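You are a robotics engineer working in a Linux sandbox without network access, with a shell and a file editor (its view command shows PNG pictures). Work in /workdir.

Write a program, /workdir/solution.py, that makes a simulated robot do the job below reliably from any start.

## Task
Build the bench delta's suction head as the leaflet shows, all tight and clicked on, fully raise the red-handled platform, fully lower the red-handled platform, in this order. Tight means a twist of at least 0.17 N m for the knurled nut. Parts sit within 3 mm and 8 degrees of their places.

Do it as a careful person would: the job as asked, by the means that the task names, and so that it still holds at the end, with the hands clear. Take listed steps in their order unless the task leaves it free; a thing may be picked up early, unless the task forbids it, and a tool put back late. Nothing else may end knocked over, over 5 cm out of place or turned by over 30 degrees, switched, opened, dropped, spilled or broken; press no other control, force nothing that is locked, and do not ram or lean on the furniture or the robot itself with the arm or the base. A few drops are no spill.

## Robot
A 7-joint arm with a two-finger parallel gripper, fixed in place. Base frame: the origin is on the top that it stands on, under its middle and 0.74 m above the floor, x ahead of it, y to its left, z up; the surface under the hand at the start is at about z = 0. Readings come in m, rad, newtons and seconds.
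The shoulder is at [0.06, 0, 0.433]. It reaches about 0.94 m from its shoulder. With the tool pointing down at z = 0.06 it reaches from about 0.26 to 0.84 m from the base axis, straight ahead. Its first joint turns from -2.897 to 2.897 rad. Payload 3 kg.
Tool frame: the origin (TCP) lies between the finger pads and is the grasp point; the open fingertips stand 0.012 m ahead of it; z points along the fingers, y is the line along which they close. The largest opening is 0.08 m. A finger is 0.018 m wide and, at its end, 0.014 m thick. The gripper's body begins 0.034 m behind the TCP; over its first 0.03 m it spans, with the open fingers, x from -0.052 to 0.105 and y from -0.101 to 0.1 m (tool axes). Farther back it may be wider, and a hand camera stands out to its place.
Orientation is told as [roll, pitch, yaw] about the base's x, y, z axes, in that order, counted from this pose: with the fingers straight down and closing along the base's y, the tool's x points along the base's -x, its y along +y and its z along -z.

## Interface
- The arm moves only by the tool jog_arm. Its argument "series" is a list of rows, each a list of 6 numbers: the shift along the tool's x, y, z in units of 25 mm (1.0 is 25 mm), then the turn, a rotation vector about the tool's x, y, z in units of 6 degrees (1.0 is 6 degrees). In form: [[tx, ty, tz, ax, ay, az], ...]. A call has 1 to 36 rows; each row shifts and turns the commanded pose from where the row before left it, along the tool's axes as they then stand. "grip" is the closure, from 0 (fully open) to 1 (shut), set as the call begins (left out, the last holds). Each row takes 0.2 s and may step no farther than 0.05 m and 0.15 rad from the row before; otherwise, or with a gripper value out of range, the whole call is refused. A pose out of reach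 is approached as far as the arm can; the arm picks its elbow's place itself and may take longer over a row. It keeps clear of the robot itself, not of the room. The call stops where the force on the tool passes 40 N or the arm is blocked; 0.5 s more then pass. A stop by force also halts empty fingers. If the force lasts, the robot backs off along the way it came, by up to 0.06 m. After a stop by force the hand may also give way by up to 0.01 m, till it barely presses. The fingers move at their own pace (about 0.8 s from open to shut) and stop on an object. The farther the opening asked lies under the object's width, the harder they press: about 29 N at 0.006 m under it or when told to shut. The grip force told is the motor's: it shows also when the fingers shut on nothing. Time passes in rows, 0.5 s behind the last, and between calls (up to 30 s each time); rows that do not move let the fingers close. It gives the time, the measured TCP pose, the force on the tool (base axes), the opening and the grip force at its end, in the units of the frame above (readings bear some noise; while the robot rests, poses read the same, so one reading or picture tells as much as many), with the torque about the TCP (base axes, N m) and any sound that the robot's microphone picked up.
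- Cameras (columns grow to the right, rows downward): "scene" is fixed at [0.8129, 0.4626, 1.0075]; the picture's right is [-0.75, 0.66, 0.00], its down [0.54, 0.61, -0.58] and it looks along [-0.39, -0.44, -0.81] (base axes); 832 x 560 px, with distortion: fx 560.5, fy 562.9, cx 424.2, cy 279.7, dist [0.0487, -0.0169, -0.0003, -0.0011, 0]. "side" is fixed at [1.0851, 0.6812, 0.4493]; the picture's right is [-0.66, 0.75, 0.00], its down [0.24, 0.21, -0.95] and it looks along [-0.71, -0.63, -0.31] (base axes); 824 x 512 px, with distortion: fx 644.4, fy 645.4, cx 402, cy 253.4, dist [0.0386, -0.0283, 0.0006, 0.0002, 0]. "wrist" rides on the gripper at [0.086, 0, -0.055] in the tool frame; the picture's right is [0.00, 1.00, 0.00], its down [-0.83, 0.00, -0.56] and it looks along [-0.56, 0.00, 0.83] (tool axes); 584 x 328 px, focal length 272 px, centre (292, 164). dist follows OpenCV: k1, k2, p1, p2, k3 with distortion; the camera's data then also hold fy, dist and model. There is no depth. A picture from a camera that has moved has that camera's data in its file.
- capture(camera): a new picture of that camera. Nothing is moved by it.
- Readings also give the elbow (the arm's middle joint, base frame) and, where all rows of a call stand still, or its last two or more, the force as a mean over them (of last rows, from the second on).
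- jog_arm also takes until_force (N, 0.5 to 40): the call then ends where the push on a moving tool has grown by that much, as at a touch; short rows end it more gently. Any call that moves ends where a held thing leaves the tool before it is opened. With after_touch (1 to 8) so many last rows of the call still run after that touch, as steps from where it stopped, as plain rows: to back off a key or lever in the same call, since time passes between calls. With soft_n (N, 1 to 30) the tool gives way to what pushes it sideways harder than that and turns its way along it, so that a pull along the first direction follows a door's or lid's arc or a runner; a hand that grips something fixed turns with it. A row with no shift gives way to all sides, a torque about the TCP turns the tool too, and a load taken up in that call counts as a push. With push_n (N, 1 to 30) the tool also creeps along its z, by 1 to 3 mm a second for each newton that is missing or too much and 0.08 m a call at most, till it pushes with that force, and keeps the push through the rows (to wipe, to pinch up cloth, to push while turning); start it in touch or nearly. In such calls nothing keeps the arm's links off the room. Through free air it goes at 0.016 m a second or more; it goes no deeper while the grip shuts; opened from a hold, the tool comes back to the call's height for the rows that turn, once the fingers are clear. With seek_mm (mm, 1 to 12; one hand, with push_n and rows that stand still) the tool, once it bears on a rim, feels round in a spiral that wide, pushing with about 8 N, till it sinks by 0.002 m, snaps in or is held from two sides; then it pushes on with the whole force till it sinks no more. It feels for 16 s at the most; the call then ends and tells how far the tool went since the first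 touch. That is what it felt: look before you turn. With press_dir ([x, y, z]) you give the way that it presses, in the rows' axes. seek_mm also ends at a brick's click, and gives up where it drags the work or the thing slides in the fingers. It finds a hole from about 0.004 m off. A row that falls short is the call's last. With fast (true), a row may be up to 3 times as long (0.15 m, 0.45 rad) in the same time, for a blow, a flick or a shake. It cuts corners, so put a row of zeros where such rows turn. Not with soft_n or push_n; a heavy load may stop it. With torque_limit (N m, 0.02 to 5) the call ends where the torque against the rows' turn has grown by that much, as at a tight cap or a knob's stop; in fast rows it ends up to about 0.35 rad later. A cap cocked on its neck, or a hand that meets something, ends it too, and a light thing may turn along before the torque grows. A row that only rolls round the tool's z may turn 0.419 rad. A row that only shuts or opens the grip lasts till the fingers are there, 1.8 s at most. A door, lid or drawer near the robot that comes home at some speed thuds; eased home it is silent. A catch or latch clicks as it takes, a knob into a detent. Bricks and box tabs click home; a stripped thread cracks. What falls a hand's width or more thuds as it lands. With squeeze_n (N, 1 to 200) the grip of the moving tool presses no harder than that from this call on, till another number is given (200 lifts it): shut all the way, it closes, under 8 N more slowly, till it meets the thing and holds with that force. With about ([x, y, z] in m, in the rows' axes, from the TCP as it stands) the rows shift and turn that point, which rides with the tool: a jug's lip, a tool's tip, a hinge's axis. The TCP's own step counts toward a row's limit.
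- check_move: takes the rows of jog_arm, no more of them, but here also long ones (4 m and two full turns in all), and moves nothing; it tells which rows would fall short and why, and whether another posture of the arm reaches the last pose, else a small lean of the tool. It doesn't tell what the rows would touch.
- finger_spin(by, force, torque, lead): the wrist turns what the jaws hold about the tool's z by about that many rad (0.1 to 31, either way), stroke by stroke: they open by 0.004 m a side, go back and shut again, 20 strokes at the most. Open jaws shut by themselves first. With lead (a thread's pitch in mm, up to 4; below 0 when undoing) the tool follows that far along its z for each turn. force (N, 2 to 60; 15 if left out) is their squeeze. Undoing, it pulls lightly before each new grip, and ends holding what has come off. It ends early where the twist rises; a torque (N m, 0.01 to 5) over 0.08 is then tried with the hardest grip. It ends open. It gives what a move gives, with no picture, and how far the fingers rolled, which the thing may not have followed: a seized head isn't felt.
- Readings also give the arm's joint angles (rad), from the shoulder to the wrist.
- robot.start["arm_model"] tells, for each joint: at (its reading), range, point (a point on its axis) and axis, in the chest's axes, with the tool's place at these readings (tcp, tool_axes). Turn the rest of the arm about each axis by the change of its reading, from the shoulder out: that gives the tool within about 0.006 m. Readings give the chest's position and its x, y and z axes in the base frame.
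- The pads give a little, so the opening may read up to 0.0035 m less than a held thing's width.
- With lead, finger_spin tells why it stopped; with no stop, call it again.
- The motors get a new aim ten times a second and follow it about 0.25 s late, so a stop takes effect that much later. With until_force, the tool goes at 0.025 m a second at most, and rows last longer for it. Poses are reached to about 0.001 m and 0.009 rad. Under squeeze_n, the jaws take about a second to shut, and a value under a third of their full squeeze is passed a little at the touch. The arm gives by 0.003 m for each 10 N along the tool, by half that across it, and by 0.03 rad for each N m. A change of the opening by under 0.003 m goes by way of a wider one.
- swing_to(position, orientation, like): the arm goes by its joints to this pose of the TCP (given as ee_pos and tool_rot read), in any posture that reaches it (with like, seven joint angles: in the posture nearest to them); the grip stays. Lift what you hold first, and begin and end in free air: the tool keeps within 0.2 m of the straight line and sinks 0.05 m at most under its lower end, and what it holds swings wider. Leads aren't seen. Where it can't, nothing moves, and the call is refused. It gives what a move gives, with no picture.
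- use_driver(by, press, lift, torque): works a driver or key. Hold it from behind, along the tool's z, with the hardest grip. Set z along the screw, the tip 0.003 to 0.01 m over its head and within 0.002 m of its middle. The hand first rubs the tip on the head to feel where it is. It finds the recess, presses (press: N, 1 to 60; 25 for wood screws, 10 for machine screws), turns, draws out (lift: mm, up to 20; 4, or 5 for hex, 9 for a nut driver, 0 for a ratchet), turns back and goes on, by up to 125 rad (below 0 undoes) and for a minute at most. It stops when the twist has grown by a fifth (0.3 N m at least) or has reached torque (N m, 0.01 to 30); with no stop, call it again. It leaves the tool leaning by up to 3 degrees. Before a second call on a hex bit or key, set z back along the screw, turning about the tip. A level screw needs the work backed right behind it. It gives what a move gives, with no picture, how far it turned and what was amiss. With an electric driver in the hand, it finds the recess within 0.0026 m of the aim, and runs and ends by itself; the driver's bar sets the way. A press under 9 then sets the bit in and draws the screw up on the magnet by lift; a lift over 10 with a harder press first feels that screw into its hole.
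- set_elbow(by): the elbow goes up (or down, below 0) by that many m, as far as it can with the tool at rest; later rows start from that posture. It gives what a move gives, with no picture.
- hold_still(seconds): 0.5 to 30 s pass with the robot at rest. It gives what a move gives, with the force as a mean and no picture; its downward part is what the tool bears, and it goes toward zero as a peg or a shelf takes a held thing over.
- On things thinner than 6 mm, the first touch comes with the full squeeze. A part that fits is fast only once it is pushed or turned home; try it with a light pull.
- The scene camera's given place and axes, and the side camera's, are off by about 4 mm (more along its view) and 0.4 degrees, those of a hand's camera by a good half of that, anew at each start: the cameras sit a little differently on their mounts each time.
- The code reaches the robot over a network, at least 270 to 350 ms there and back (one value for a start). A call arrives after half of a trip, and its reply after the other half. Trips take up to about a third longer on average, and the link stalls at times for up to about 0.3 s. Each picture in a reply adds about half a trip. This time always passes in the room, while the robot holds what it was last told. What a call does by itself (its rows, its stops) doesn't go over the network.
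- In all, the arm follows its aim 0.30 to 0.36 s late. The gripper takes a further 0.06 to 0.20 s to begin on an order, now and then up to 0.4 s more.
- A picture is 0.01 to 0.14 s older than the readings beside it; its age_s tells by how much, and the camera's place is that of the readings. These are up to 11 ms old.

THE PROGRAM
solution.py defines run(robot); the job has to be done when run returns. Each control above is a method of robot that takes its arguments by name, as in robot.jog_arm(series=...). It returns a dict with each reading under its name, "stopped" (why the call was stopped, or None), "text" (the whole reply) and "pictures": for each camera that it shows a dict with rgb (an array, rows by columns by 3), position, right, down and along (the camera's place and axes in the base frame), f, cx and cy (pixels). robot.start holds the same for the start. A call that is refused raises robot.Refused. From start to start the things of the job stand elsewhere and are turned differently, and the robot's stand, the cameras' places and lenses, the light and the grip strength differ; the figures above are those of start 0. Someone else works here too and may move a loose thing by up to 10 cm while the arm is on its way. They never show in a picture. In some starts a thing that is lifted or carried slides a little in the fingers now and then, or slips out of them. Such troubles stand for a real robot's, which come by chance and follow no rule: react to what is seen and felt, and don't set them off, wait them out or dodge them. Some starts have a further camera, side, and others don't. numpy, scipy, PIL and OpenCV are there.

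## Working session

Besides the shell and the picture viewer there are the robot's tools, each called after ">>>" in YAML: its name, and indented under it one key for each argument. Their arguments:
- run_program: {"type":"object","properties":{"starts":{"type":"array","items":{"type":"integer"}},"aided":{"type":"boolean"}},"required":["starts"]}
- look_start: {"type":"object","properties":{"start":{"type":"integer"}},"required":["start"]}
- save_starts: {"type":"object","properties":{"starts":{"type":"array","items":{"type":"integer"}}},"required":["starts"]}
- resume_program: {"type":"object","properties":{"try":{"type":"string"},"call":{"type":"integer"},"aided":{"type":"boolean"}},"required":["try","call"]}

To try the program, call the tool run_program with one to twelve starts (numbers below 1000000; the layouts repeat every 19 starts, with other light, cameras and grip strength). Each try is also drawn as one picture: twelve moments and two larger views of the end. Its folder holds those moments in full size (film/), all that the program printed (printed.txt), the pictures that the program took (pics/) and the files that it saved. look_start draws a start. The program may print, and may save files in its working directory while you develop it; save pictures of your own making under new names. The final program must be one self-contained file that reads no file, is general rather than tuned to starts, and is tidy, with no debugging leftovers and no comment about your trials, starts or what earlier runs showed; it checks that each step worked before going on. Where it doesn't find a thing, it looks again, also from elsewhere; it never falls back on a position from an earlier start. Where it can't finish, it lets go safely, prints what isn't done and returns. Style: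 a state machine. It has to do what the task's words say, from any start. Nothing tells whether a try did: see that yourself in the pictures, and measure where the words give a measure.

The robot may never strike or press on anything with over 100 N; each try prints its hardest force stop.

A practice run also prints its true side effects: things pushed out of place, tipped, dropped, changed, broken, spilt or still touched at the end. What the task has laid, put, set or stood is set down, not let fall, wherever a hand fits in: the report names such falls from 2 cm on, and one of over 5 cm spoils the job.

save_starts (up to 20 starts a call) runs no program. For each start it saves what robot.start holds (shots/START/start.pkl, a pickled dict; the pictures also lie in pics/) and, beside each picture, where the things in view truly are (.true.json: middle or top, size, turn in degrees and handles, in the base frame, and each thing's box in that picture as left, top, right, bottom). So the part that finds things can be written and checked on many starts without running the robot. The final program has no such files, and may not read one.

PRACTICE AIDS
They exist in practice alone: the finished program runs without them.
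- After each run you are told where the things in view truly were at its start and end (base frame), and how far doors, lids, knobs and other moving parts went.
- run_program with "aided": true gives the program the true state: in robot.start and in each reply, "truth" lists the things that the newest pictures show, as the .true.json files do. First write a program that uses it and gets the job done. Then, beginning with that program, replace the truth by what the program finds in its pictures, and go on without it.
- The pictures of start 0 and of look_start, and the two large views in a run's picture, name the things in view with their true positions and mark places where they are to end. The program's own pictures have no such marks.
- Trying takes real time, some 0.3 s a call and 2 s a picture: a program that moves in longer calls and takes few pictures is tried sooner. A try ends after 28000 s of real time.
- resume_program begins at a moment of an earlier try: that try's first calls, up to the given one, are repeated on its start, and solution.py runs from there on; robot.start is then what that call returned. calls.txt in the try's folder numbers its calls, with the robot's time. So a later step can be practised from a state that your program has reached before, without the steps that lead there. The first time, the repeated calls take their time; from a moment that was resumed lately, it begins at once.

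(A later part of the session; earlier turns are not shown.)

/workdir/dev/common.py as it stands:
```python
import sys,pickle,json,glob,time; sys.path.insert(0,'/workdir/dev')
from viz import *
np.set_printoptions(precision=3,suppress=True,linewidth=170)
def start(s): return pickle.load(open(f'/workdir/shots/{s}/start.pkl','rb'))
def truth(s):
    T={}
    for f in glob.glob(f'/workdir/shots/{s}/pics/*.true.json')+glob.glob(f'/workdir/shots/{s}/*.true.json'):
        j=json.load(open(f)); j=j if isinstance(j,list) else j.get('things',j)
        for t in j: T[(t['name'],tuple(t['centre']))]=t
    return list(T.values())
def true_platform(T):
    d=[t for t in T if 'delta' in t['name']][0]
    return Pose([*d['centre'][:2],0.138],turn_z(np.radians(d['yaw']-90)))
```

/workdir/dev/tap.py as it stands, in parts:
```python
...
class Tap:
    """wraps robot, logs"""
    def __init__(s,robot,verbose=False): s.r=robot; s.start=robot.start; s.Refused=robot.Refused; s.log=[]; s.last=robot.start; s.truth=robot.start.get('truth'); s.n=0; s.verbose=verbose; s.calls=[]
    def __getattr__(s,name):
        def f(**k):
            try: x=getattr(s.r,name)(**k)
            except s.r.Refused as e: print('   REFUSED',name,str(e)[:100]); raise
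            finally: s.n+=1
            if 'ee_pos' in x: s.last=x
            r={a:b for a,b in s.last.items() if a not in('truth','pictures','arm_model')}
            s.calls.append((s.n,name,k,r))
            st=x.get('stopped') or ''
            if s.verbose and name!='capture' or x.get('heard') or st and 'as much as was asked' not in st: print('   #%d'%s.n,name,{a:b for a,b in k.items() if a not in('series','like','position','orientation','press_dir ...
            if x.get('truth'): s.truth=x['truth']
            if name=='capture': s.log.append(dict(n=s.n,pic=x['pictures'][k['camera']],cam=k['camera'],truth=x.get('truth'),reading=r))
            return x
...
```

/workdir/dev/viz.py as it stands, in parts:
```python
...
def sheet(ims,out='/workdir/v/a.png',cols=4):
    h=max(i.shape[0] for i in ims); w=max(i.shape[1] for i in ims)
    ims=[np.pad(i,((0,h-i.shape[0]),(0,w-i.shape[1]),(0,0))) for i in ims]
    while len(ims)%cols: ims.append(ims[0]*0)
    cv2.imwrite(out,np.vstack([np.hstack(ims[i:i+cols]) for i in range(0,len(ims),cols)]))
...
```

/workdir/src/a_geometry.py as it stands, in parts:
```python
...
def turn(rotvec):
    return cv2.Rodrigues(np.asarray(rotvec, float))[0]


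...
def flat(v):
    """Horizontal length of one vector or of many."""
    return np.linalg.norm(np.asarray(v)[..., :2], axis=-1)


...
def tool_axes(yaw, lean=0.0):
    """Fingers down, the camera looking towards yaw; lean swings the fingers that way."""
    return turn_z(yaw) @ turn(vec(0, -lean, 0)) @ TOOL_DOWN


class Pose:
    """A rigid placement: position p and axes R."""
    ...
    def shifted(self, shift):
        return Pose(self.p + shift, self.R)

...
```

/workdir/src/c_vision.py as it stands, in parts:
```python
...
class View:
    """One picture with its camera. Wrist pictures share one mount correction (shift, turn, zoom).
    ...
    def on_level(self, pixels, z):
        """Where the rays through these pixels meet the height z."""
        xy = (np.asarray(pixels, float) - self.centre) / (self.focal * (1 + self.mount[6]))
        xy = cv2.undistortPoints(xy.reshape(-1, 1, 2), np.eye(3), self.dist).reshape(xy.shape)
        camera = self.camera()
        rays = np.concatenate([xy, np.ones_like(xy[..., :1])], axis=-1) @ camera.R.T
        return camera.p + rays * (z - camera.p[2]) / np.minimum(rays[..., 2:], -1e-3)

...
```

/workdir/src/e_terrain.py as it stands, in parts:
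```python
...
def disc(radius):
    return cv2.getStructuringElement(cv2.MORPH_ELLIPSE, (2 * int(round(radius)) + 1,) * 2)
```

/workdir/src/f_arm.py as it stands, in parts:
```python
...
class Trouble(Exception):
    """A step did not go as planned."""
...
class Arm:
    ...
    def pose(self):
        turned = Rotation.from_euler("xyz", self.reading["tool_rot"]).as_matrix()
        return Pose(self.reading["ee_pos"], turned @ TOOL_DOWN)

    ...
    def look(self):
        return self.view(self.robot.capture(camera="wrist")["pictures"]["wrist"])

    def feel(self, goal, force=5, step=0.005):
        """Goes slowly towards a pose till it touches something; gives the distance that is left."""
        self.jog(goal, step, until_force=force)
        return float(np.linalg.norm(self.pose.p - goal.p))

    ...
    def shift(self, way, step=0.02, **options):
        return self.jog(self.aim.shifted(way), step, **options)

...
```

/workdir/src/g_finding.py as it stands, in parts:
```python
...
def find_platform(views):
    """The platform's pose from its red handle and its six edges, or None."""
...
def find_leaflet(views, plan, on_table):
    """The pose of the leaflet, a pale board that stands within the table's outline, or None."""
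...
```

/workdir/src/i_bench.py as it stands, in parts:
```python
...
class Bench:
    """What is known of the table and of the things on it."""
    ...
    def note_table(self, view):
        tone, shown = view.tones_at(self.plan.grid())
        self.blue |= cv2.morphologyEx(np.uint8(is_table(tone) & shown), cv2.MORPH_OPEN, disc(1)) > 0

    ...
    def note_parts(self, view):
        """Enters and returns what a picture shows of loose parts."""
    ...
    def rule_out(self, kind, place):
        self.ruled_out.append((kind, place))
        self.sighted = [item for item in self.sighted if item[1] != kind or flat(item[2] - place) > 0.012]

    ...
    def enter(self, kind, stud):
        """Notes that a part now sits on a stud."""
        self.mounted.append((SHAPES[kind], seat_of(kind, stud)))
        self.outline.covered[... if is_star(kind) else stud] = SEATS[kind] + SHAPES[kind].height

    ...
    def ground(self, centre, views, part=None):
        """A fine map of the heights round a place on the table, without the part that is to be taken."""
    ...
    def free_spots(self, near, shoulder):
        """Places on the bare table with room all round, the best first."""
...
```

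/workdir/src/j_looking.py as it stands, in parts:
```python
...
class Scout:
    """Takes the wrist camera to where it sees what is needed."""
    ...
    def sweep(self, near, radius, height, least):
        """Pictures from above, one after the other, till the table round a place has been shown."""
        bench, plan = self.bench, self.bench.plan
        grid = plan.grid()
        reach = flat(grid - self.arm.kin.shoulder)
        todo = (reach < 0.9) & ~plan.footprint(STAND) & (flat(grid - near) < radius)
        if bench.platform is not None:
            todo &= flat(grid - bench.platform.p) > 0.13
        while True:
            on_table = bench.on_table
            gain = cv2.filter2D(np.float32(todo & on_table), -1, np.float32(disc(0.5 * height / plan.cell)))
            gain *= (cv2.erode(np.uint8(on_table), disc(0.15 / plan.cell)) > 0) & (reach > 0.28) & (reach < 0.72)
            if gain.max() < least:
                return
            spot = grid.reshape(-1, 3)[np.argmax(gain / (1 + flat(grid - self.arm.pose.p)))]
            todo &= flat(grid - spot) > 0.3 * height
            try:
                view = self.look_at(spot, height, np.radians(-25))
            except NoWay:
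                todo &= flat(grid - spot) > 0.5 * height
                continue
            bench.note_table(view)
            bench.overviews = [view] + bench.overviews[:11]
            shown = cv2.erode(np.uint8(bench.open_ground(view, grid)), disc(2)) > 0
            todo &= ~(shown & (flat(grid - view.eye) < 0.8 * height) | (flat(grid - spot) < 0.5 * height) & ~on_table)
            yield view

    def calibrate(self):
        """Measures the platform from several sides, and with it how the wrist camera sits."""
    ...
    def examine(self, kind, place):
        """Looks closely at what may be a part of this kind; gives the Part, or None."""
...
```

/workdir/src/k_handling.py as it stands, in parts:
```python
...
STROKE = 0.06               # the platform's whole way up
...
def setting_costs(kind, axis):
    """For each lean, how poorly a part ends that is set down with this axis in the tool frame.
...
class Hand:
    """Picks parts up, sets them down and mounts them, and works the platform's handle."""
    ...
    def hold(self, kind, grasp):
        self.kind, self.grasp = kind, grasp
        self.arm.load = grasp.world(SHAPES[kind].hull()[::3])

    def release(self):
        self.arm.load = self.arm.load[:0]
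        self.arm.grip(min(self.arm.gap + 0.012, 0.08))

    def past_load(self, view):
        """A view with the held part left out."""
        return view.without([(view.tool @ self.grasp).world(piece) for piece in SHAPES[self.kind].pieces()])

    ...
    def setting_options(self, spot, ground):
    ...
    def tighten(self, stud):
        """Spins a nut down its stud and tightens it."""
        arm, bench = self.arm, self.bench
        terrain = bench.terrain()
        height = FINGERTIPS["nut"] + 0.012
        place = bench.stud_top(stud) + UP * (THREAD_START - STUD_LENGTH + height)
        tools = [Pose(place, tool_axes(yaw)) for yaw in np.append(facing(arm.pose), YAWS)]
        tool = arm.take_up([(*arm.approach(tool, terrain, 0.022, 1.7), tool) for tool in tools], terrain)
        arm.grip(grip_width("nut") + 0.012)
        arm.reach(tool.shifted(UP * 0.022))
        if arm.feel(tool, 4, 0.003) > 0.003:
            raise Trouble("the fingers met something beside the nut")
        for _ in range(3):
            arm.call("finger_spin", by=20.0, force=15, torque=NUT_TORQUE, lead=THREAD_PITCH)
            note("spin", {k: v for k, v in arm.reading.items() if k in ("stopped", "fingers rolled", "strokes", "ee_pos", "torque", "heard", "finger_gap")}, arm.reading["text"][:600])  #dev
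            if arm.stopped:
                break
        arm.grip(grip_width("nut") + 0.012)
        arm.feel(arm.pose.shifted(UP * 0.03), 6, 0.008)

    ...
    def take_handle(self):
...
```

```bash
cd /workdir; cat >> src/k_handling.py <<'E'

    def move_platform(self, way):
        """Takes the held handle up (1) or down (-1) to its stop; gives the TCP's height there."""
        arm = self.arm
        for force in (7, 10):
            if arm.feel(arm.aim.shifted(UP * way * (STROKE + 0.01)), force, 0.003) < 0.004:
                raise Trouble("the handle has left the fingers")
        return arm.pose.p[2]
E
cat > src/z_job.py <<'E'
from k_handling import *  #dev

# ----------------------------------------------------------------------- job

CENTRE = 3
STEPS = ([("gasket", CENTRE), ("manifold", CENTRE), ("ejector", CENTRE)] + [("filter", stud) for stud in range(3)]
         + [("nut", stud) for stud in (CENTRE, 0, 1, 2)] + [("muffler", CENTRE)] + [("cup", stud) for stud in range(3)])
SEARCHES = ((0.22, 0.3), (2.0, 0.36), (2.0, 0.28))      # radius and camera height
PATIENCE = 16                                           # setbacks allowed within one step


class State(enum.Enum):
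    SURVEY = "survey"
    MEASURE = "measure"
    FETCH = "fetch"
    SEARCH = "search"
    PICK = "pick"
    SET_DOWN = "set_down"
    MOUNT = "mount"
    TIGHTEN = "tighten"
    RAISE = "raise_platform"
    LOWER = "lower_platform"
    GIVE_UP = "give_up"
    PARK = "park"
    DONE = None


class Job:
    """The state machine. Each state is a method that returns the next state."""

    def __init__(self, robot):
        self.robot = robot
        self.arm, self.bench = Arm(robot), Bench()
        self.scout = Scout(self.arm, self.bench)
        self.hand = Hand(self.arm, self.bench, self.scout)
        self.steps = list(STEPS)
        self.strokes = ["raise the platform", "lower the platform"]
        self.part = None            # the part to be picked up next
        self.site = None            # where a part was last seen or lost
        self.low = None             # the TCP's height with the handle down
        self.setbacks = self.searches = self.misfits = 0

    def run(self):
        state = State.SURVEY
        while state is not State.DONE:
            note(">>", state.name, self.steps[:1], "t", self.arm.reading["time_s"], "call", getattr(self.robot, "n", ""))  #dev
            try:
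                state = getattr(self, state.value)()
            except (Trouble, self.robot.Refused) as trouble:
                print(f"{state.name}: {trouble}")
                state = self.recover(state, trouble)
            if self.setbacks > PATIENCE and state not in (State.PARK, State.DONE):
                state = State.GIVE_UP

    def recover(self, state, trouble):
        """The state in which to go on after a trouble."""
        self.setbacks += 1
        if state is State.PARK:
            return State.DONE
        if state is State.GIVE_UP:
            return State.PARK
        if isinstance(trouble, PlatformLost):
            return State.MEASURE
        if isinstance(trouble, Slipped):
            self.site, self.searches = self.arm.pose.p, 0
            return State.SEARCH
        if state is State.PICK:
            if isinstance(trouble, NoWay):
                self.bench.rule_out(self.part.kind, self.part.pose.p)
            return State.FETCH
        if state is State.MOUNT:
            self.misfits += 1
            return State.SET_DOWN if isinstance(trouble, NoWay) or self.misfits % 3 == 0 else State.MOUNT
        return state

    def onward(self):
        """The state for what is to be done next."""
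        if self.hand.holding:
            return State.MOUNT
        return State.FETCH if self.steps else State.RAISE

    def step_done(self):
        self.bench.enter(*self.steps.pop(0))
        self.setbacks = self.searches = self.misfits = 0
        return self.onward()

    def survey(self):
        """Finds the table, the delta and the leaflet."""
        bench, pictures = self.bench, self.robot.start["pictures"]
        views = [View(pictures[camera]) for camera in ("scene", "side") if camera in pictures]
        views.append(self.arm.view(pictures["wrist"]) if self.setbacks == 0 else self.arm.look())
        for view in views:
            bench.note_table(view)
        bench.platform = find_platform(views + bench.overviews)
        near, radius = (self.arm.pose.p, 2.0) if bench.platform is None else (bench.platform.p, 0.58)
        close = list(self.scout.sweep(near, radius, 0.4 + 0.03 * self.setbacks, 120))
        bench.platform = find_platform(close) or bench.platform
        bench.leaflet = find_leaflet(views + close, bench.plan, bench.on_table)
        if bench.platform is None or bench.leaflet is None and self.setbacks < 2:
            raise Trouble("the delta or the leaflet was not found")
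        bench.surveyed = True
        return State.MEASURE

    def measure(self):
        """Measures the platform closely; where that has failed, it is looked for anew."""
        bench = self.bench
        if self.setbacks:
            views = list(self.scout.sweep(bench.platform.p, 0.2, 0.36, 20))
            bench.platform = find_platform(views) or bench.platform
        self.scout.calibrate()
        if not bench.sighted:
            for view in bench.overviews:
                bench.note_parts(view)
        return self.onward()

    def fetch(self):
        """Looks closely at the likeliest sighting of the part that is needed."""
        kind = self.steps[0][0]
        places = [place for _, other, place in self.bench.sighted if other == kind]
        if not places:
            return State.SEARCH
        self.site = places[0]
        try:
            self.part = self.scout.examine(kind, places[0])
        except NoWay:
            self.part = None
        if self.part is None:
            self.bench.rule_out(kind, places[0])
            return State.FETCH
        return State.PICK

    def search(self):
        """Looks over the table again: first where a part was last, then everywhere."""
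        if self.searches >= len(SEARCHES):
            return State.GIVE_UP
        bench, kind = self.bench, self.steps[0][0]
        radius, height = SEARCHES[self.searches]
        self.searches += 1
        bench.ruled_out = bench.ruled_out * (radius < 1)
        for view in self.scout.sweep(bench.platform.p if self.site is None else self.site, radius, height, 30):
            if any(other == kind and doubt < 0.8 for doubt, other, _ in bench.note_parts(view)) and radius > 1:
                self.searches -= 1
                self.setbacks += 1
                break
        return State.FETCH

    def pick(self):
        self.hand.pick(self.part)
        return State.MOUNT if self.part.upright else State.SET_DOWN

    def set_down(self):
        """Puts the part down to take it anew."""
        self.setbacks += 1
        self.bench.sighted.insert(0, (0.0, self.hand.kind, self.hand.set_down()))
        return State.FETCH

    def mount(self):
        kind, stud = self.steps[0]
        self.hand.mount(stud)
        return State.TIGHTEN if kind == "nut" else self.step_done()

    def tighten(self):
        self.hand.tighten(self.steps[0][1])
        return self.step_done()

    def raise_platform(self):
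        if self.low is None:
            self.hand.take_handle()
            self.low = self.arm.pose.p[2]
        rise = self.hand.move_platform(1) - self.low
        note("rise", rise)  #dev
        if rise < STROKE - 0.003:
            raise Trouble("the platform stopped short of the top")
        self.strokes.pop(0)
        return State.LOWER

    def lower_platform(self):
        left = self.hand.move_platform(-1) - self.low
        note("left", left)  #dev
        if left > 0.002:
            raise Trouble("the platform stopped short of the bottom")
        self.arm.shift(-UP * 0.001)
        self.strokes.pop(0)
        return State.PARK

    def give_up(self):
        self.setbacks = 0
        if self.hand.holding:
            self.hand.set_down()
        return State.PARK

    def park(self):
        """Lets go, takes the hand clear and tells how far the job has got."""
        todo = [f"mount a {kind}" for kind, _ in self.steps] + self.strokes
        print("Not done: " + ", ".join(todo) if todo else "The job is done.")
        self.hand.release()
        self.arm.feel(self.arm.aim.shifted(UP * max(0.02, 0.32 - self.arm.pose.p[2])), 10, 0.01)
        return State.DONE


def run(robot):
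    Job(robot).run()
E
cat > dev/devrun.py <<'E'
import sys,traceback; sys.path.insert(0,'/workdir/dev')
from tap import *
import io,contextlib
import z_job
from z_job import *
def devrun(robot,setup=None,keep=True):
    tap=Tap(robot); t0=time.time(); out=open('log.txt','w',buffering=1)
    job=Job(tap)
    with contextlib.redirect_stdout(out):
        try:
            if setup: setup(job,tap)
            job.run()
        except Exception: traceback.print_exc(file=out)
    out.close()
    b=job.bench
    if keep:
        for l in tap.log: l['pic']['rgb']=cv2.imencode('.png',np.ascontiguousarray(l['pic']['rgb']))[1]
        pickle.dump(dict(start=dict(robot.start),log=tap.log,calls=tap.calls,mount=job.arm.mount,platform=b.platform and (b.platform.p,b.platform.R),leaflet=b.leaflet and (b.leaflet.p,b.leaflet.R)),open('data.pkl','wb'))
    L=open('log.txt').read().splitlines()
    print('rt %.0f'%(time.time()-t0),L[-1][:150] if L else '')
E
cat > solution.py <<'E'
import sys; sys.path.insert(0,'/workdir/dev')
from devrun import devrun
def run(robot): devrun(robot)
E
python -c "import solution"
```

```text
(no output)
```

>>> run_program:
  starts: [0,7]
  aided: true

```text
start 0: the program did not end by itself; ended at 14900 s after 12162 calls; force stops 1, the hardest at 44 N; side effects: none; picture: runs/017_start0/film.png
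truly, at the start (base frame, m): bench delta middle [0.36, -0.085, 0.035], turned 90.0 degrees; star gasket middle [0.449, -0.375, 0.023], turned 89.0 degrees; star manifold middle [0.314, -0.412, 0.014], turned 68.0 degrees; brass filter middle [0.284, 0.16, 0.015], turned 33.0 degrees; brass filter middle [0.338, 0.284, 0.007], turned -101.0 degrees; brass filter middle [0.273, 0.264, 0.015], turned -37.0 degrees; blue ejector middle [0.19, 0.319, 0.007], turned -118.0 degrees; knurled nut middle [0.504, 0.017, 0.007], turned -147.0 degrees; knurled nut middle [0.544, 0.333, 0.007], turned -57.0 degrees; knurled nut middle [0.267, 0.203, 0.015], turned 126.0 degrees; knurled nut middle [0.543, 0.172, 0.007], turned -101.0 degrees; small suction cup middle [0.546, 0.257, 0.014], turned 3.0 degrees; small suction cup middle [0.394, 0.167, 0.022], turned 32.0 degrees; small suction cup middle [0.349, 0.334, 0.014], turned -5.0 degrees; white muffler middle [0.501, 0.161, 0.019], turned 149.0 degrees; red-handled platform middle [0.373, -0.085, 0.137], slid to 0.0001 (shut 0.0, open 0.06)
truly, at the end (base frame, m): bench delta middle [0.36, -0.085, 0.035], turned 90.0 degrees; star gasket middle [0.347, -0.085, 0.141], turned 90.0 degrees; star manifold middle [0.346, -0.085, 0.149], turned 90.0 degrees; brass filter middle [0.308, -0.085, 0.162], turned -37.0 degrees; brass filter middle [0.386, -0.13, 0.162], turned 174.0 degrees; brass filter middle [0.385, -0.04, 0.162], turned -9.0 degrees; blue ejector middle [0.36, -0.085, 0.162], turned -118.0 degrees; knurled nut middle [0.503, 0.02, 0.007], turned -144.0 degrees; knurled nut middle [0.544, 0.333, 0.007], turned -57.0 degrees; knurled nut middle [0.36, -0.085, 0.175], turned 40.0 degrees; knurled nut middle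 [0.543, 0.172, 0.007], turned -101.0 degrees; small suction cup middle [0.546, 0.257, 0.014], turned 3.0 degrees; small suction cup middle [0.394, 0.167, 0.022], turned 32.0 degrees; small suction cup middle [0.349, 0.334, 0.014], turned -5.0 degrees; white muffler middle [0.501, 0.161, 0.019], turned 149.0 degrees; red-handled platform middle [0.373, -0.085, 0.137], slid to -0.0 (shut 0.0, open 0.06)
truly, parts that move: red-handled platform slides from 0 (shut) to 60 (open) mm: 0.1 at the start, 0 to 0.1 on the way, -0 at the end

start 7: the program ran to its end; ended at 723 s after 386 calls; force stops 0; side effects: none; picture: runs/017_start7/film.png
truly, at the start (base frame, m): bench delta middle [0.315, 0.195, 0.035], turned 135.0 degrees; star gasket middle [0.587, 0.07, 0.023], turned 130.0 degrees; star manifold middle [0.483, -0.017, 0.026], turned 130.0 degrees; brass filter middle [0.008, 0.34, 0.008], turned 129.0 degrees; brass filter middle [0.138, 0.354, 0.015], turned 134.0 degrees; brass filter middle [0.385, 0.368, 0.007], turned -171.0 degrees; blue ejector middle [0.046, 0.539, 0.007], turned 16.0 degrees; knurled nut middle [0.342, 0.43, 0.007], turned -133.0 degrees; knurled nut middle [0.228, 0.547, 0.007], turned 111.0 degrees; knurled nut middle [0.194, 0.432, 0.015], turned -19.0 degrees; knurled nut middle [0.157, 0.585, 0.007], turned 1.0 degrees; small suction cup middle [-0.001, 0.474, 0.014], turned -90.0 degrees; small suction cup middle [0.075, 0.589, 0.014], turned -174.0 degrees; small suction cup middle [0.113, 0.307, 0.022], turned -107.0 degrees; white muffler middle [0.247, 0.494, 0.011], turned -157.0 degrees; red-handled platform middle [0.324, 0.204, 0.137], slid to 0.0001 (shut 0.0, open 0.06)
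truly, at the end (base frame, m): bench delta middle [0.315, 0.195, 0.035], turned 135.0 degrees; star gasket middle [0.305, 0.185, 0.141], turned 135.0 degrees; star manifold middle [0.306, 0.185, 0.149], turned 135.0 degrees; brass filter middle [-0.131, 0.421, 0.008], turned 42.0 degrees; brass filter middle [0.302, 0.244, 0.162], turned 119.0 degrees; brass filter middle [0.385, 0.368, 0.007], turned -171.0 degrees; blue ejector middle [0.315, 0.194, 0.162], turned 31.0 degrees; knurled nut middle [0.342, 0.43, 0.007], turned -133.0 degrees; knurled nut middle [0.228, 0.547, 0.007], turned 111.0 degrees; knurled nut middle [0.194, 0.432, 0.015], turned -19.0 degrees; knurled nut middle [0.157, 0.585, 0.007], turned 1.0 degrees; small suction cup middle [-0.001, 0.474, 0.014], turned -90.0 degrees; small suction cup middle [0.075, 0.589, 0.014], turned -174.0 degrees; small suction cup middle [0.113, 0.307, 0.022], turned -107.0 degrees; white muffler middle [0.247, 0.494, 0.011], turned -157.0 degrees; red-handled platform middle [0.324, 0.204, 0.137], slid to -0.0 (shut 0.0, open 0.06)
truly, parts that move: red-handled platform slides from 0 (shut) to 60 (open) mm: 0.1 at the start, 0 to 0.1 on the way, -0 at the end
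rt 1085    #385 jog_arm {'grip': 0.65}  thud [-0.1309, 0.4203, 0.3208] [-0.4, 0.2, -1.3] 0.0279
```

```bash
cd /workdir; ls runs/017_start0 | head; head -110 runs/017_start0/log.txt | cut -c1-330
```

```text
calls.txt
film
film.png
log.txt
pics
printed.txt
solution.py
>> SURVEY [('gasket', 3)] t 0.0 call 0
>> MEASURE [('gasket', 3)] t 39.6 call 18
>> FETCH [('gasket', 3)] t 75.5 call 28
examine gasket 1 [(0.89, array([ 0.4625, -0.376 ,  0.0227]), 0)]
examine gasket 2 [(0.85, array([ 0.4622, -0.3759,  0.0227]), 0)]
>> PICK [('gasket', 3)] t 86.9 call 32
hover 0.88 [0.1 0.2 0. ] lean 0 opening 0.012 tips 0.0197
>> MOUNT [('gasket', 3)] t 104.9 call 42
in hand [0.69 0.62] [(array([ 0. , -0.2, -0. ]), 0.2), (array([-0. , -0.3, -0. ]), 0.2)]
platform [0.77 0.7 ] [array([-0.3,  0.3]), array([-0.3,  0.4])]
  mount sunk 1.5 of 42.1 aside [ 1.  -0.4] False [0.5, 0.6, 0.3]
  mount sunk 57.6 of 42.1 aside [ 1.  -0.5] False [-2.6, 1.8, 1.3]
>> FETCH [('manifold', 3)] t 135.7 call 52
examine manifold 1 [(0.9, array([ 0.3264, -0.4168,  0.0139]), 0)]
examine manifold 2 [(0.88, array([ 0.3263, -0.4168,  0.0139]), 0)]
>> PICK [('manifold', 3)] t 144.6 call 56
hover 0.84 [0.1 0.  0. ] lean 0 opening 0.012 tips 0.0124
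>> MOUNT [('manifold', 3)] t 164.8 call 66
in hand [0.74 0.66] [(array([-0.1,  0.2, -0.3]), 0.3), (array([-0.1,  0.2, -0.3]), 0.4)]
platform [0.71 0.63] [array([ 0.1, -0.1]), array([ 0.1, -0.1])]
  mount sunk 49.1 of 46.6 aside [-0.5 -0.7] False [1.5, 1.3, 0.1]
  mount sunk 49.1 of 46.6 aside [-0.5 -0.7] False [1.5, 1.3, 0.1]
>> FETCH [('ejector', 3)] t 186.6 call 75
examine ejector 1 [(0.96, array([0.1901, 0.3194, 0.0048]), 0)]
examine ejector 2 [(0.92, array([0.1899, 0.3189, 0.0075]), 0)]
>> PICK [('ejector', 3)] t 197.3 call 80
hover 0.87 [0.1 0.2 0. ] lean 0 opening 0.012 tips 0.0025
>> MOUNT [('ejector', 3)] t 219.7 call 91
in hand [0.84 0.8 ] [(array([0. , 0.1, 0.1]), 0.5), (array([-0.2,  0.1,  0.3]), 1.3)]
platform [0.79 0.72] [array([0.2, 0. ]), array([0.2, 0.1])]
  mount sunk 40.7 of 41.0 aside [-0.   0.1] False [-0.6, 0.0, -0.1]
  mount sunk 40.7 of 41.0 aside [-0.   0.1] False [-0.6, 0.0, -0.1]
>> FETCH [('filter', 0)] t 242.7 call 102
examine filter 1 [(0.99, array([0.2747, 0.2666, 0.0105]), 15)]
examine filter 2 [(0.91, array([0.2728, 0.2644, 0.0154]), 0)]
>> PICK [('filter', 0)] t 250.5 call 106
hover 0.9 [-0.1 -0.1  0. ] lean 0 opening 0.012 tips 0.0104
>> MOUNT [('filter', 0)] t 271.3 call 116
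in hand [0.76 0.69] [(array([-0.1,  0.1, -0.4]), 0.2), (array([-0. ,  0.1, -0.5]), 0.3)]
platform [0.77 0.68] [array([-0.1,  0.2]), array([-0.2,  0.1])]
  mount sunk 1.6 of 39.5 aside [-0.  -0.9] False [-1.9, 3.6, -2.4]
   #124 jog_arm {'push_n': 8, 'seek_mm': 4} stopped in row 3: the force on the tool passed its limit at 44 N (the readings are from af  [0.3845, -0.0398, 0.1691] [-1.8, -0.7, 4.2] 0.0162
  mount sunk 40.5 of 39.5 aside [-1.9  0.2] False [-1.8, -0.7, 4.2]
>> FETCH [('filter', 1)] t 307.3 call 126
examine filter 1 [(0.99, array([0.2861, 0.1621, 0.0098]), 15)]
examine filter 2 [(0.88, array([0.2839, 0.1602, 0.0153]), 0)]
>> PICK [('filter', 1)] t 316.0 call 130
hover 0.91 [-0.4  0.   0. ] lean 0 opening 0.012 tips 0.0103
>> MOUNT [('filter', 1)] t 339.8 call 141
in hand [0.93 0.85] [(array([0.6, 0. , 0.5]), 0.2), (array([0.6, 0. , 0.5]), 0.5)]
platform [0.74 0.67] [array([-0.,  0.]), array([0.1, 0.1])]
  mount sunk 40.3 of 39.7 aside [ 0.5 -0. ] False [1.1, -0.4, 0.0]
  mount sunk 40.3 of 39.7 aside [ 0.5 -0. ] False [1.1, -0.4, 0.0]
>> FETCH [('filter', 2)] t 361.6 call 151
examine filter 1 [(0.97, array([0.3389, 0.2845, 0.0047]), 0)]
examine filter 2 [(0.93, array([0.3385, 0.2841, 0.0072]), 0)]
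>> PICK [('filter', 2)] t 374.9 call 157
hover 0.88 [-0.3 -0.1  0. ] lean 0 opening 0.012 tips 0.0022
>> MOUNT [('filter', 2)] t 394.2 call 167
in hand [0.85 0.81] [(array([ 0.1,  0.1, -0.4]), 0.3), (array([ 0.3,  0.1, -0.5]), 1.0)]
platform [0.69 0.62] [array([0. , 0.1]), array([0. , 0.1])]
  mount sunk 40.2 of 39.6 aside [ 0.2 -0.8] False [0.3, 0.5, -0.5]
  mount sunk 40.2 of 39.6 aside [ 0.2 -0.8] False [0.3, 0.5, -0.5]
>> FETCH [('nut', 3)] t 415.3 call 176
examine nut 1 [(0.96, array([0.2695, 0.205 , 0.0105]), 15)]
examine nut 2 [(0.79, array([0.2675, 0.2036, 0.0144]), 0)]
>> PICK [('nut', 3)] t 423.5 call 180
hover 0.68 [-0.1 -0.   0. ] lean 0 opening 0.012 tips 0.0114
>> MOUNT [('nut', 3)] t 442.7 call 190
in hand [0.76 0.72] [(array([-0.1, -0. , -0.8]), 0.5), (array([-0.2,  0. , -0.8]), 1.4)]
platform [0.8  0.71] [array([-0.3,  0.1]), array([-0.3,  0.1])]
  mount sunk 19.0 of 20.0 aside [ 0.2 -0. ] False [-0.2, -0.1, 1.2]
  mount sunk 19.0 of 20.0 aside [ 0.2 -0. ] False [-0.2, -0.1, 1.2]
>> TIGHTEN [('nut', 3)] t 463.1 call 200
spin {'stopped': None, 'ee_pos': [0.3597, -0.0849, 0.1885], 'torque': [0.0, -0.03, -0.01], 'finger_gap': 0.0369, 'fingers rolled': 19.373, 'strokes': 7} time_s: 540.8
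ee_pos: [0.3597, -0.0849, 0.1885]
tool_rot: [-0.012, -0.009, -2.091]
wrist_force: [-0.9, -0.2, 0.3]
mean force: [0.11, 0.12, 0.1]
torque: [0.0, -0.03, -0.01]
finger_gap: 0.0369
grip_force: 0.1
joint angles: [-0.417, -0.063, 0.15, 2.985, 0.014, 0.232, 1.81]
elbow: [0.1195, -0.013, 0.7549]
chest position: [0.0, 0.0001, 0.4329]
chest axes: [[1.0, 0.0, 0.0], [0.0, 1.0, 0.0], [0.0, 0.0, 1.0]]
stops so far: 1, the hardest at 44 N
fingers rolled: 19.373
strokes: 7
spin {'stopped': None, 'ee_pos': [0.3602, -0.0845, 0.1844], 'torque': [0.0, 0.0, -0.02], 'finger_gap': 0.035, 'fingers rolled': 15.708, 'strokes': 6} time_s: 604.5
ee_pos: [0.3602, -0.0845, 0.1844]
tool_rot: [-0.019, -0.007, -2.091]
wrist_force: [0.7, -1.0, 0.7]
mean force: [0.14, 0.07, 0.13]
torque: [0.0, 0.0, -0.02]
finger_gap: 0.035
grip_force: 0.1
joint angles: [-0.307, -0.042, 0.033, 2.979, -0.002, 0.223, 1.819]
elbow: [0.1277, -0.021, 0.7511]
chest position: [0.0, 0.0001, 0.4329]
chest axes: [[1.0, 0.0, 0.0], [0.0, 1.0, 0.0], [0.0, 0.0, 1.0]]
stops so far: 1, the hardest at 44 N
fingers rolled: 15.708
strokes: 6
   #209 finger_spin {'by': 20.0, 'force': 15, 'torque': 0.26, 'lead': 1.25} the twist at the wrist rose to the torque asked for  [0.3599, -0.0848, 0.1832] [-1.0, -0.1, 0.5] 0.0347
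spin {'stopped': 'the twist at the wrist rose to the torque asked for', 'ee_pos': [0.3599, -0.0848, 0.1832], 'torque': [0.01, 0.0, 0.0], 'finger_gap': 0.0347, 'fingers rolled': 4.555, 'strokes': 4} time_s: 642.2
ee_pos: [0.3599, -0.0848, 0.1832]
tool_rot: [-0.004, 0.025, -0.47]
wrist_force: [-1.0, -0.1, 0.5]
mean force: [0.1, -0.11, -0.08]
```

```bash
cd /workdir; sed -n '1,400p' runs/017_start7/log.txt | grep -v "^examine\|^>> FETCH" | cut -c1-220 | tail -n +22 | head -70
```

```text
>> PICK [('ejector', 3)] t 170.8 call 79
hover 0.86 [-0.  0.  0.] lean 0 opening 0.012 tips 0.002
>> MOUNT [('ejector', 3)] t 191.7 call 89
in hand [0.79 0.71] [(array([-0.1,  0.1, -0. ]), 0.1), (array([-0.1,  0.1, -0.1]), 0.4)]
platform [0.69 0.6 ] [array([-0.3, -0.3]), array([-0.5, -0.2])]
  mount sunk 40.6 of 39.5 aside [1.  0.2] False [-0.2, 1.5, 0.5]
  mount sunk 40.6 of 39.5 aside [1.  0.2] False [-0.2, 1.5, 0.5]
>> PICK [('filter', 0)] t 222.2 call 102
hover 0.87 [0.  0.1 0. ] lean 0 opening 0.012 tips 0.0095
>> MOUNT [('filter', 0)] t 241.4 call 112
in hand [0.85 0.8 ] [(array([ 0. , -0. , -0.6]), 0.3), (array([ 0.2,  0. , -0.7]), 1.7)]
platform [0.69 0.63] [array([0.5, 0.2]), array([0.5, 0.1])]
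  mount sunk 40.7 of 39.2 aside [ 0.6 -0.7] False [-0.3, 0.2, 1.2]
  mount sunk 40.7 of 39.2 aside [ 0.6 -0.7] False [-0.3, 0.2, 1.2]
>> PICK [('filter', 1)] t 284.4 call 129
hover 0.54 [ 0.5 -0.3  0. ] lean 5 opening 0.012 tips 0.001
>> SET_DOWN [('filter', 1)] t 305.0 call 140
   REFUSED swing_to it found no way there; nothing moved
   REFUSED swing_to it found no way there; nothing moved
in hand [0.75 0.51] [(array([-0. ,  0.1, -0.2]), 0.2), (array([-1.9, -0. ,  4.9]), 24.2)]
   REFUSED swing_to it found no way there; nothing moved
   REFUSED swing_to it found no way there; nothing moved
   REFUSED swing_to it found no way there; nothing moved
   REFUSED swing_to it found no way there; nothing moved
   REFUSED swing_to it found no way there; nothing moved
   REFUSED swing_to it found no way there; nothing moved
   REFUSED swing_to it found no way there; nothing moved
   REFUSED swing_to it found no way there; nothing moved
   REFUSED swing_to it found no way there; nothing moved
   REFUSED swing_to it found no way there; nothing moved
   REFUSED swing_to it found no way there; nothing moved
   REFUSED swing_to it found no way there; nothing moved
   REFUSED swing_to it found no way there; nothing moved
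   REFUSED swing_to it found no way there; nothing moved
   REFUSED swing_to it found no way there; nothing moved
   REFUSED swing_to it found no way there; nothing moved
   REFUSED swing_to it found no way there; nothing moved
   REFUSED swing_to it found no way there; nothing moved
   REFUSED swing_to it found no way there; nothing moved
   REFUSED swing_to it found no way there; nothing moved
in hand [0.79 0.51] [(array([ 0. , -0.1, -0.1]), 0.2), (array([-1.9, -0.1,  5.2]), 24.4)]
set down [-0.13  0.42  0.  ] left 0.0048 lean 10 tilt 92
>> PICK [('filter', 1)] t 386.6 call 194
hover 0.61 [-0.5 -0.7  0. ] lean 30 opening 0.012 tips 0.001
>> SET_DOWN [('filter', 1)] t 408.5 call 204
SET_DOWN: no free place to set the part down
>> SET_DOWN [('filter', 1)] t 448.7 call 224
SET_DOWN: no free place to set the part down
>> SET_DOWN [('filter', 1)] t 483.1 call 244
SET_DOWN: no free place to set the part down
>> SET_DOWN [('filter', 1)] t 517.0 call 264
SET_DOWN: no free place to set the part down
>> SET_DOWN [('filter', 1)] t 551.0 call 284
SET_DOWN: no free place to set the part down
>> SET_DOWN [('filter', 1)] t 585.3 call 304
SET_DOWN: no free place to set the part down
>> SET_DOWN [('filter', 1)] t 619.6 call 324
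SET_DOWN: no free place to set the part down
>> SET_DOWN [('filter', 1)] t 652.9 call 344
SET_DOWN: no free place to set the part down
>> GIVE_UP [('filter', 1)] t 686.6 call 364
GIVE_UP: no free place to set the part down
>> PARK [('filter', 1)] t 719.5 call 384
Not done: mount a filter, mount a filter, mount a nut, mount a nut, mount a nut, mount a nut, mount a muffler, mount a cup, mount a cup, mount a cup, raise the platform, lower the platform
   #385 jog_arm {'grip': 0.65}  thud [-0.1309, 0.4203, 0.3208] [-0.4, 0.2, -1.3] 0.0279
```

```bash
cd /workdir; grep -v "^[a-z_ ]*: " runs/017_start0/log.txt | sed -n '72,125p' | cut -c1-200; echo ...; tail -6 runs/017_start0/log.txt | cut -c1-200; du -sh runs/017_start0; df -h . | tail -1
```

```text
  mount sunk 19.0 of 20.0 aside [ 0.2 -0. ] False [-0.2, -0.1, 1.2]
  mount sunk 19.0 of 20.0 aside [ 0.2 -0. ] False [-0.2, -0.1, 1.2]
>> TIGHTEN [('nut', 3)] t 463.1 call 200
spin {'stopped': None, 'ee_pos': [0.3597, -0.0849, 0.1885], 'torque': [0.0, -0.03, -0.01], 'finger_gap': 0.0369, 'fingers rolled': 19.373, 'strokes': 7} time_s: 540.8
spin {'stopped': None, 'ee_pos': [0.3602, -0.0845, 0.1844], 'torque': [0.0, 0.0, -0.02], 'finger_gap': 0.035, 'fingers rolled': 15.708, 'strokes': 6} time_s: 604.5
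   #209 finger_spin {'by': 20.0, 'force': 15, 'torque': 0.26, 'lead': 1.25} the twist at the wrist rose to the torque asked for  [0.3599, -0.0848, 0.1832] [-1.0, -0.1, 0.5] 0.0347
spin {'stopped': 'the twist at the wrist rose to the torque asked for', 'ee_pos': [0.3599, -0.0848, 0.1832], 'torque': [0.01, 0.0, 0.0], 'finger_gap': 0.0347, 'fingers rolled': 4.555, 'strokes': 4} ti
>> FETCH [('nut', 0)] t 645.6 call 211
examine nut 1 [(0.9, array([0.5045, 0.0175, 0.0048]), 0)]
examine nut 2 [(0.84, array([0.504 , 0.0175, 0.0068]), 0)]
>> PICK [('nut', 0)] t 657.5 call 218
hover 0.84 [-0.   0.3  0. ] lean 20 opening 0.012 tips 0.0039
>> MOUNT [('nut', 0)] t 682.7 call 230
   #232 swing_to {} the held thing left the tool; the commanded pose is now the measured one  [0.5029, 0.0185, 0.0896] [0.2, 0.3, 0.1] 0.0002
MOUNT: the part slipped out of the fingers
>> SEARCH [('nut', 0)] t 686.0 call 232
...
>> PICK [('nut', 0)] t 657.5 call 218
hover 0.84 [-0.   0.3  0. ] lean 20 opening 0.012 tips 0.0039
>> MOUNT [('nut', 0)] t 682.7 call 230
   #232 swing_to {} the held thing left the tool; the commanded pose is now the measured one  [0.5029, 0.0185, 0.0896] [0.2, 0.3, 0.1] 0.0002
MOUNT: the part slipped out of the fingers
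>> SEARCH [('nut', 0)] t 686.0 call 232
1.3G	runs/017_start0
/dev/vda        252G  3.6G   78G   5% /
```

```bash
cd /workdir; sed -n '120,126p;209,250p' runs/017_start0/calls.txt | cut -c1-200
```

```text
120 279.3 s jog_arm
121 280.7 s jog_arm
122 281.9 s jog_arm
123 283.9 s jog_arm
124 301.9 s jog_arm
125 303.9 s jog_arm
126 307.3 s jog_arm
209 642.2 s finger_spin
210 643.5 s jog_arm
211 645.6 s jog_arm
212 647.0 s jog_arm
213 648.6 s swing_to
214 651.1 s swing_to
215 651.5 s capture
216 656.0 s swing_to
217 657.5 s swing_to
218 657.9 s capture
219 661.9 s swing_to
220 666.1 s swing_to
221 667.4 s jog_arm
222 669.8 s jog_arm
223 670.2 s capture
224 673.0 s jog_arm
225 674.3 s jog_arm
226 675.5 s jog_arm
227 676.7 s jog_arm
228 678.9 s jog_arm
229 680.6 s jog_arm
230 682.7 s jog_arm
231 684.9 s jog_arm
232 686.0 s swing_to
233 688.2 s swing_to
234 688.6 s capture
235 690.8 s swing_to
236 691.1 s capture
237 693.3 s swing_to
238 693.6 s capture
239 695.7 s swing_to
240 696.1 s capture
241 697.8 s swing_to
242 698.2 s capture
243 699.8 s swing_to
244 700.3 s capture
245 702.1 s swing_to
246 702.5 s capture
247 704.2 s swing_to
248 704.6 s capture
249 706.3 s swing_to
250 706.7 s capture
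```

```bash
cd /workdir; rm -rf runs/017_start0/pics; python - <<'E'
def sub(f,a,b):
    s=open(f).read(); assert s.count(a)==1,(f,a,s.count(a)); open(f,'w').write(s.replace(a,b))
sub('src/j_looking.py','''        while True:
            on_table = bench.on_table
            gain = cv2.filter2D(np.float32(todo & on_table), -1, np.float32(disc(0.5 * height / plan.cell)))
            gain *= (cv2.erode(np.uint8(on_table), disc(0.15 / plan.cell)) > 0) & (reach > 0.28) & (reach < 0.72)
''','''        spots = (reach > 0.28) & (reach < 0.72)
        for _ in range(24):
            on_table = bench.on_table
            gain = cv2.filter2D(np.float32(todo & on_table), -1, np.float32(disc(0.5 * height / plan.cell)))
            gain *= spots & (cv2.erode(np.uint8(on_table), disc(0.15 / plan.cell)) > 0)
''')
sub('src/j_looking.py','''            todo &= flat(grid - spot) > 0.3 * height
''','''            spots &= flat(grid - spot) > 0.4 * height
            todo &= flat(grid - spot) > 0.3 * height
''')
sub('src/j_looking.py','''                todo &= flat(grid - spot) > 0.5 * height
                continue''','''                continue''')
sub('src/j_looking.py',''' | (flat(grid - spot) < 0.5 * height) & ~on_table)''',''')''')
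sub('src/z_job.py','''            if self.setbacks > PATIENCE and state not in (State.PARK, State.DONE):
''','''            spent = self.setbacks > PATIENCE or self.arm.reading["time_s"] > TIME_LIMIT and self.steps
            if spent and state not in (State.PARK, State.DONE):
''')
sub('src/z_job.py','''

class State(''','''TIME_LIMIT = 3000


class State(''')
sub('dev/tap.py','''        def f(**k):
''','''        def f(**k):
            if time.time()-s.t0>s.limit or s.n>2500: raise RuntimeError('dev watchdog')
''')
sub('dev/tap.py','s.calls=[]','s.calls=[]; s.t0=time.time(); s.limit=4200')
sub('src/k_handling.py','''"torque", "heard", "finger_gap")}, arm.reading["text"][:600])''','''"tool_rot", "heard")})''')
E
cat > dev/rd.py <<'E'
"""loads the data of a dev run"""
import sys; sys.path.insert(0,'/workdir/dev')
from common import *
from z_job import *
import re
np.set_printoptions(precision=4,suppress=True,linewidth=200,legacy='1.25')
class Run:
    def __init__(s,name):
        d=s.d=pickle.load(open(f'/workdir/runs/{name}/data.pkl','rb'))
        class R:
            start=d['start']
            class Refused(Exception): pass
        s.job=j=Job(R); s.arm,s.bench,s.hand=j.arm,j.bench,j.hand; s.arm.mount[:]=d['mount']; b=s.bench; b.platform=Pose(*d['platform']); b.leaflet=d['leaflet'] and Pose(*d['leaflet']); b.surveyed=True
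        s.log={l['n']:l for l in d['log']}; s.calls={c[0]:c for c in d['calls']}; s.V={}
        s.text=open(f'/workdir/runs/{name}/log.txt').read()
        end=int(re.search(r'>> MEASURE.*call (\d+)',s.text).group(1))
        P=d['start']['pictures']; s.fixed=[View(P[c]) for c in ('scene','side') if c in P]
        b.overviews=[s.view(n) for n in s.log if n<=end][::-1]
        for v in s.fixed+b.overviews: b.note_table(v)
    def sight(s):
        for v in s.bench.overviews: s.bench.note_parts(v)
    def view(s,n):
        if n not in s.V:
            l=s.log[n]; keep=s.arm.reading; s.arm.reading=l['reading']; s.V[n]=s.arm.view({**l['pic'],'rgb':cv2.imdecode(l['pic']['rgb'],1)}); s.arm.reading=keep
        return s.V[n]
    def at(s,n): s.arm.reading=s.calls[n][3]; s.arm.aim=s.arm.pose
    def pics(s,a,b): return [n for n in s.log if a<n<=b]
    def show(s,a,b):
        for n in range(a,b+1):
            if n in s.calls:
                _,name,k,r=s.calls[n]
                if name!='capture': print(n,name,{x:y for x,y in k.items() if x not in('series','like','position','orientation','press_dir')},r['ee_pos'],np.round(r['tool_rot'],2),r['wrist_force'],r['finger_gap'],(r['stopped'] or '')[:60],r.get('heard') or '')
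def hmap(t,top=0.045): return cv2.applyColorMap(np.uint8(np.clip(t.height/top,0,1)*255),cv2.COLORMAP_VIRIDIS)[::-1].copy()
def small(v,k=0.6): return cv2.resize(np.uint8(v.rgb[...,::-1]),None,fx=k,fy=k,interpolation=cv2.INTER_AREA)
E
cat > dev/t20.py <<'E'
from rd import *
r=Run('017_start7'); r.sight(); b=r.bench; h=r.hand; r.at(204)
print([np.round(s,2) for _,s in zip(range(5),b.free_spots(r.arm.pose.p,r.arm.kin.shoulder))])
P=r.pics(204,224); print(P)
ims=[]
R=tool_axes(0,np.radians(30)); 
h.hold('filter',Pose(R.T@vec(0.003,0,-0.007),R.T@turn(vec(0,-np.pi/2,0))))
print(np.round(setting_costs('filter',h.grasp.axis),1))
for n,spot in zip(P,b.free_spots(r.arm.pose.p,r.arm.kin.shoulder)):
    v=r.view(n); g=b.ground(spot,[h.past_load(v)]+b.overviews); ims+=[small(v,0.5),hmap(g)]
    print(spot,v.on_level(v.centre,0),len(h.setting_options(spot,g)))
sheet(ims[:6],cols=2)
print(r.text[r.text.find('t 284.4')-700:r.text.find('t 284.4')]); print(r.text[r.text.find('set down'):][:600])
E
cd dev; python t20.py
```

```text
[array([-0.13,  0.42,  0.  ]), array([-0.14,  0.35,  0.  ]), array([-0.2 ,  0.43,  0.  ]), array([-0.14,  0.49,  0.  ]), array([-0.21,  0.36,  0.  ])]
[]
[0.9 1.  1.2 7.3 7.  6.7 6.4 6.1 5.8 5.6 5.3 5.1 4.8 4.6 4.4 4.1]Traceback (most recent call last):
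  File "/workdir/dev/t20.py", line 12, in <module>
    sheet(ims[:6],cols=2)
    ~~~~~^^^^^^^^^^^^^^^^
  File "/workdir/dev/viz.py", line 14, in sheet
    h=max(i.shape[0] for i in ims); w=max(i.shape[1] for i in ims)
ValueError: max() iterable argument is empty
```

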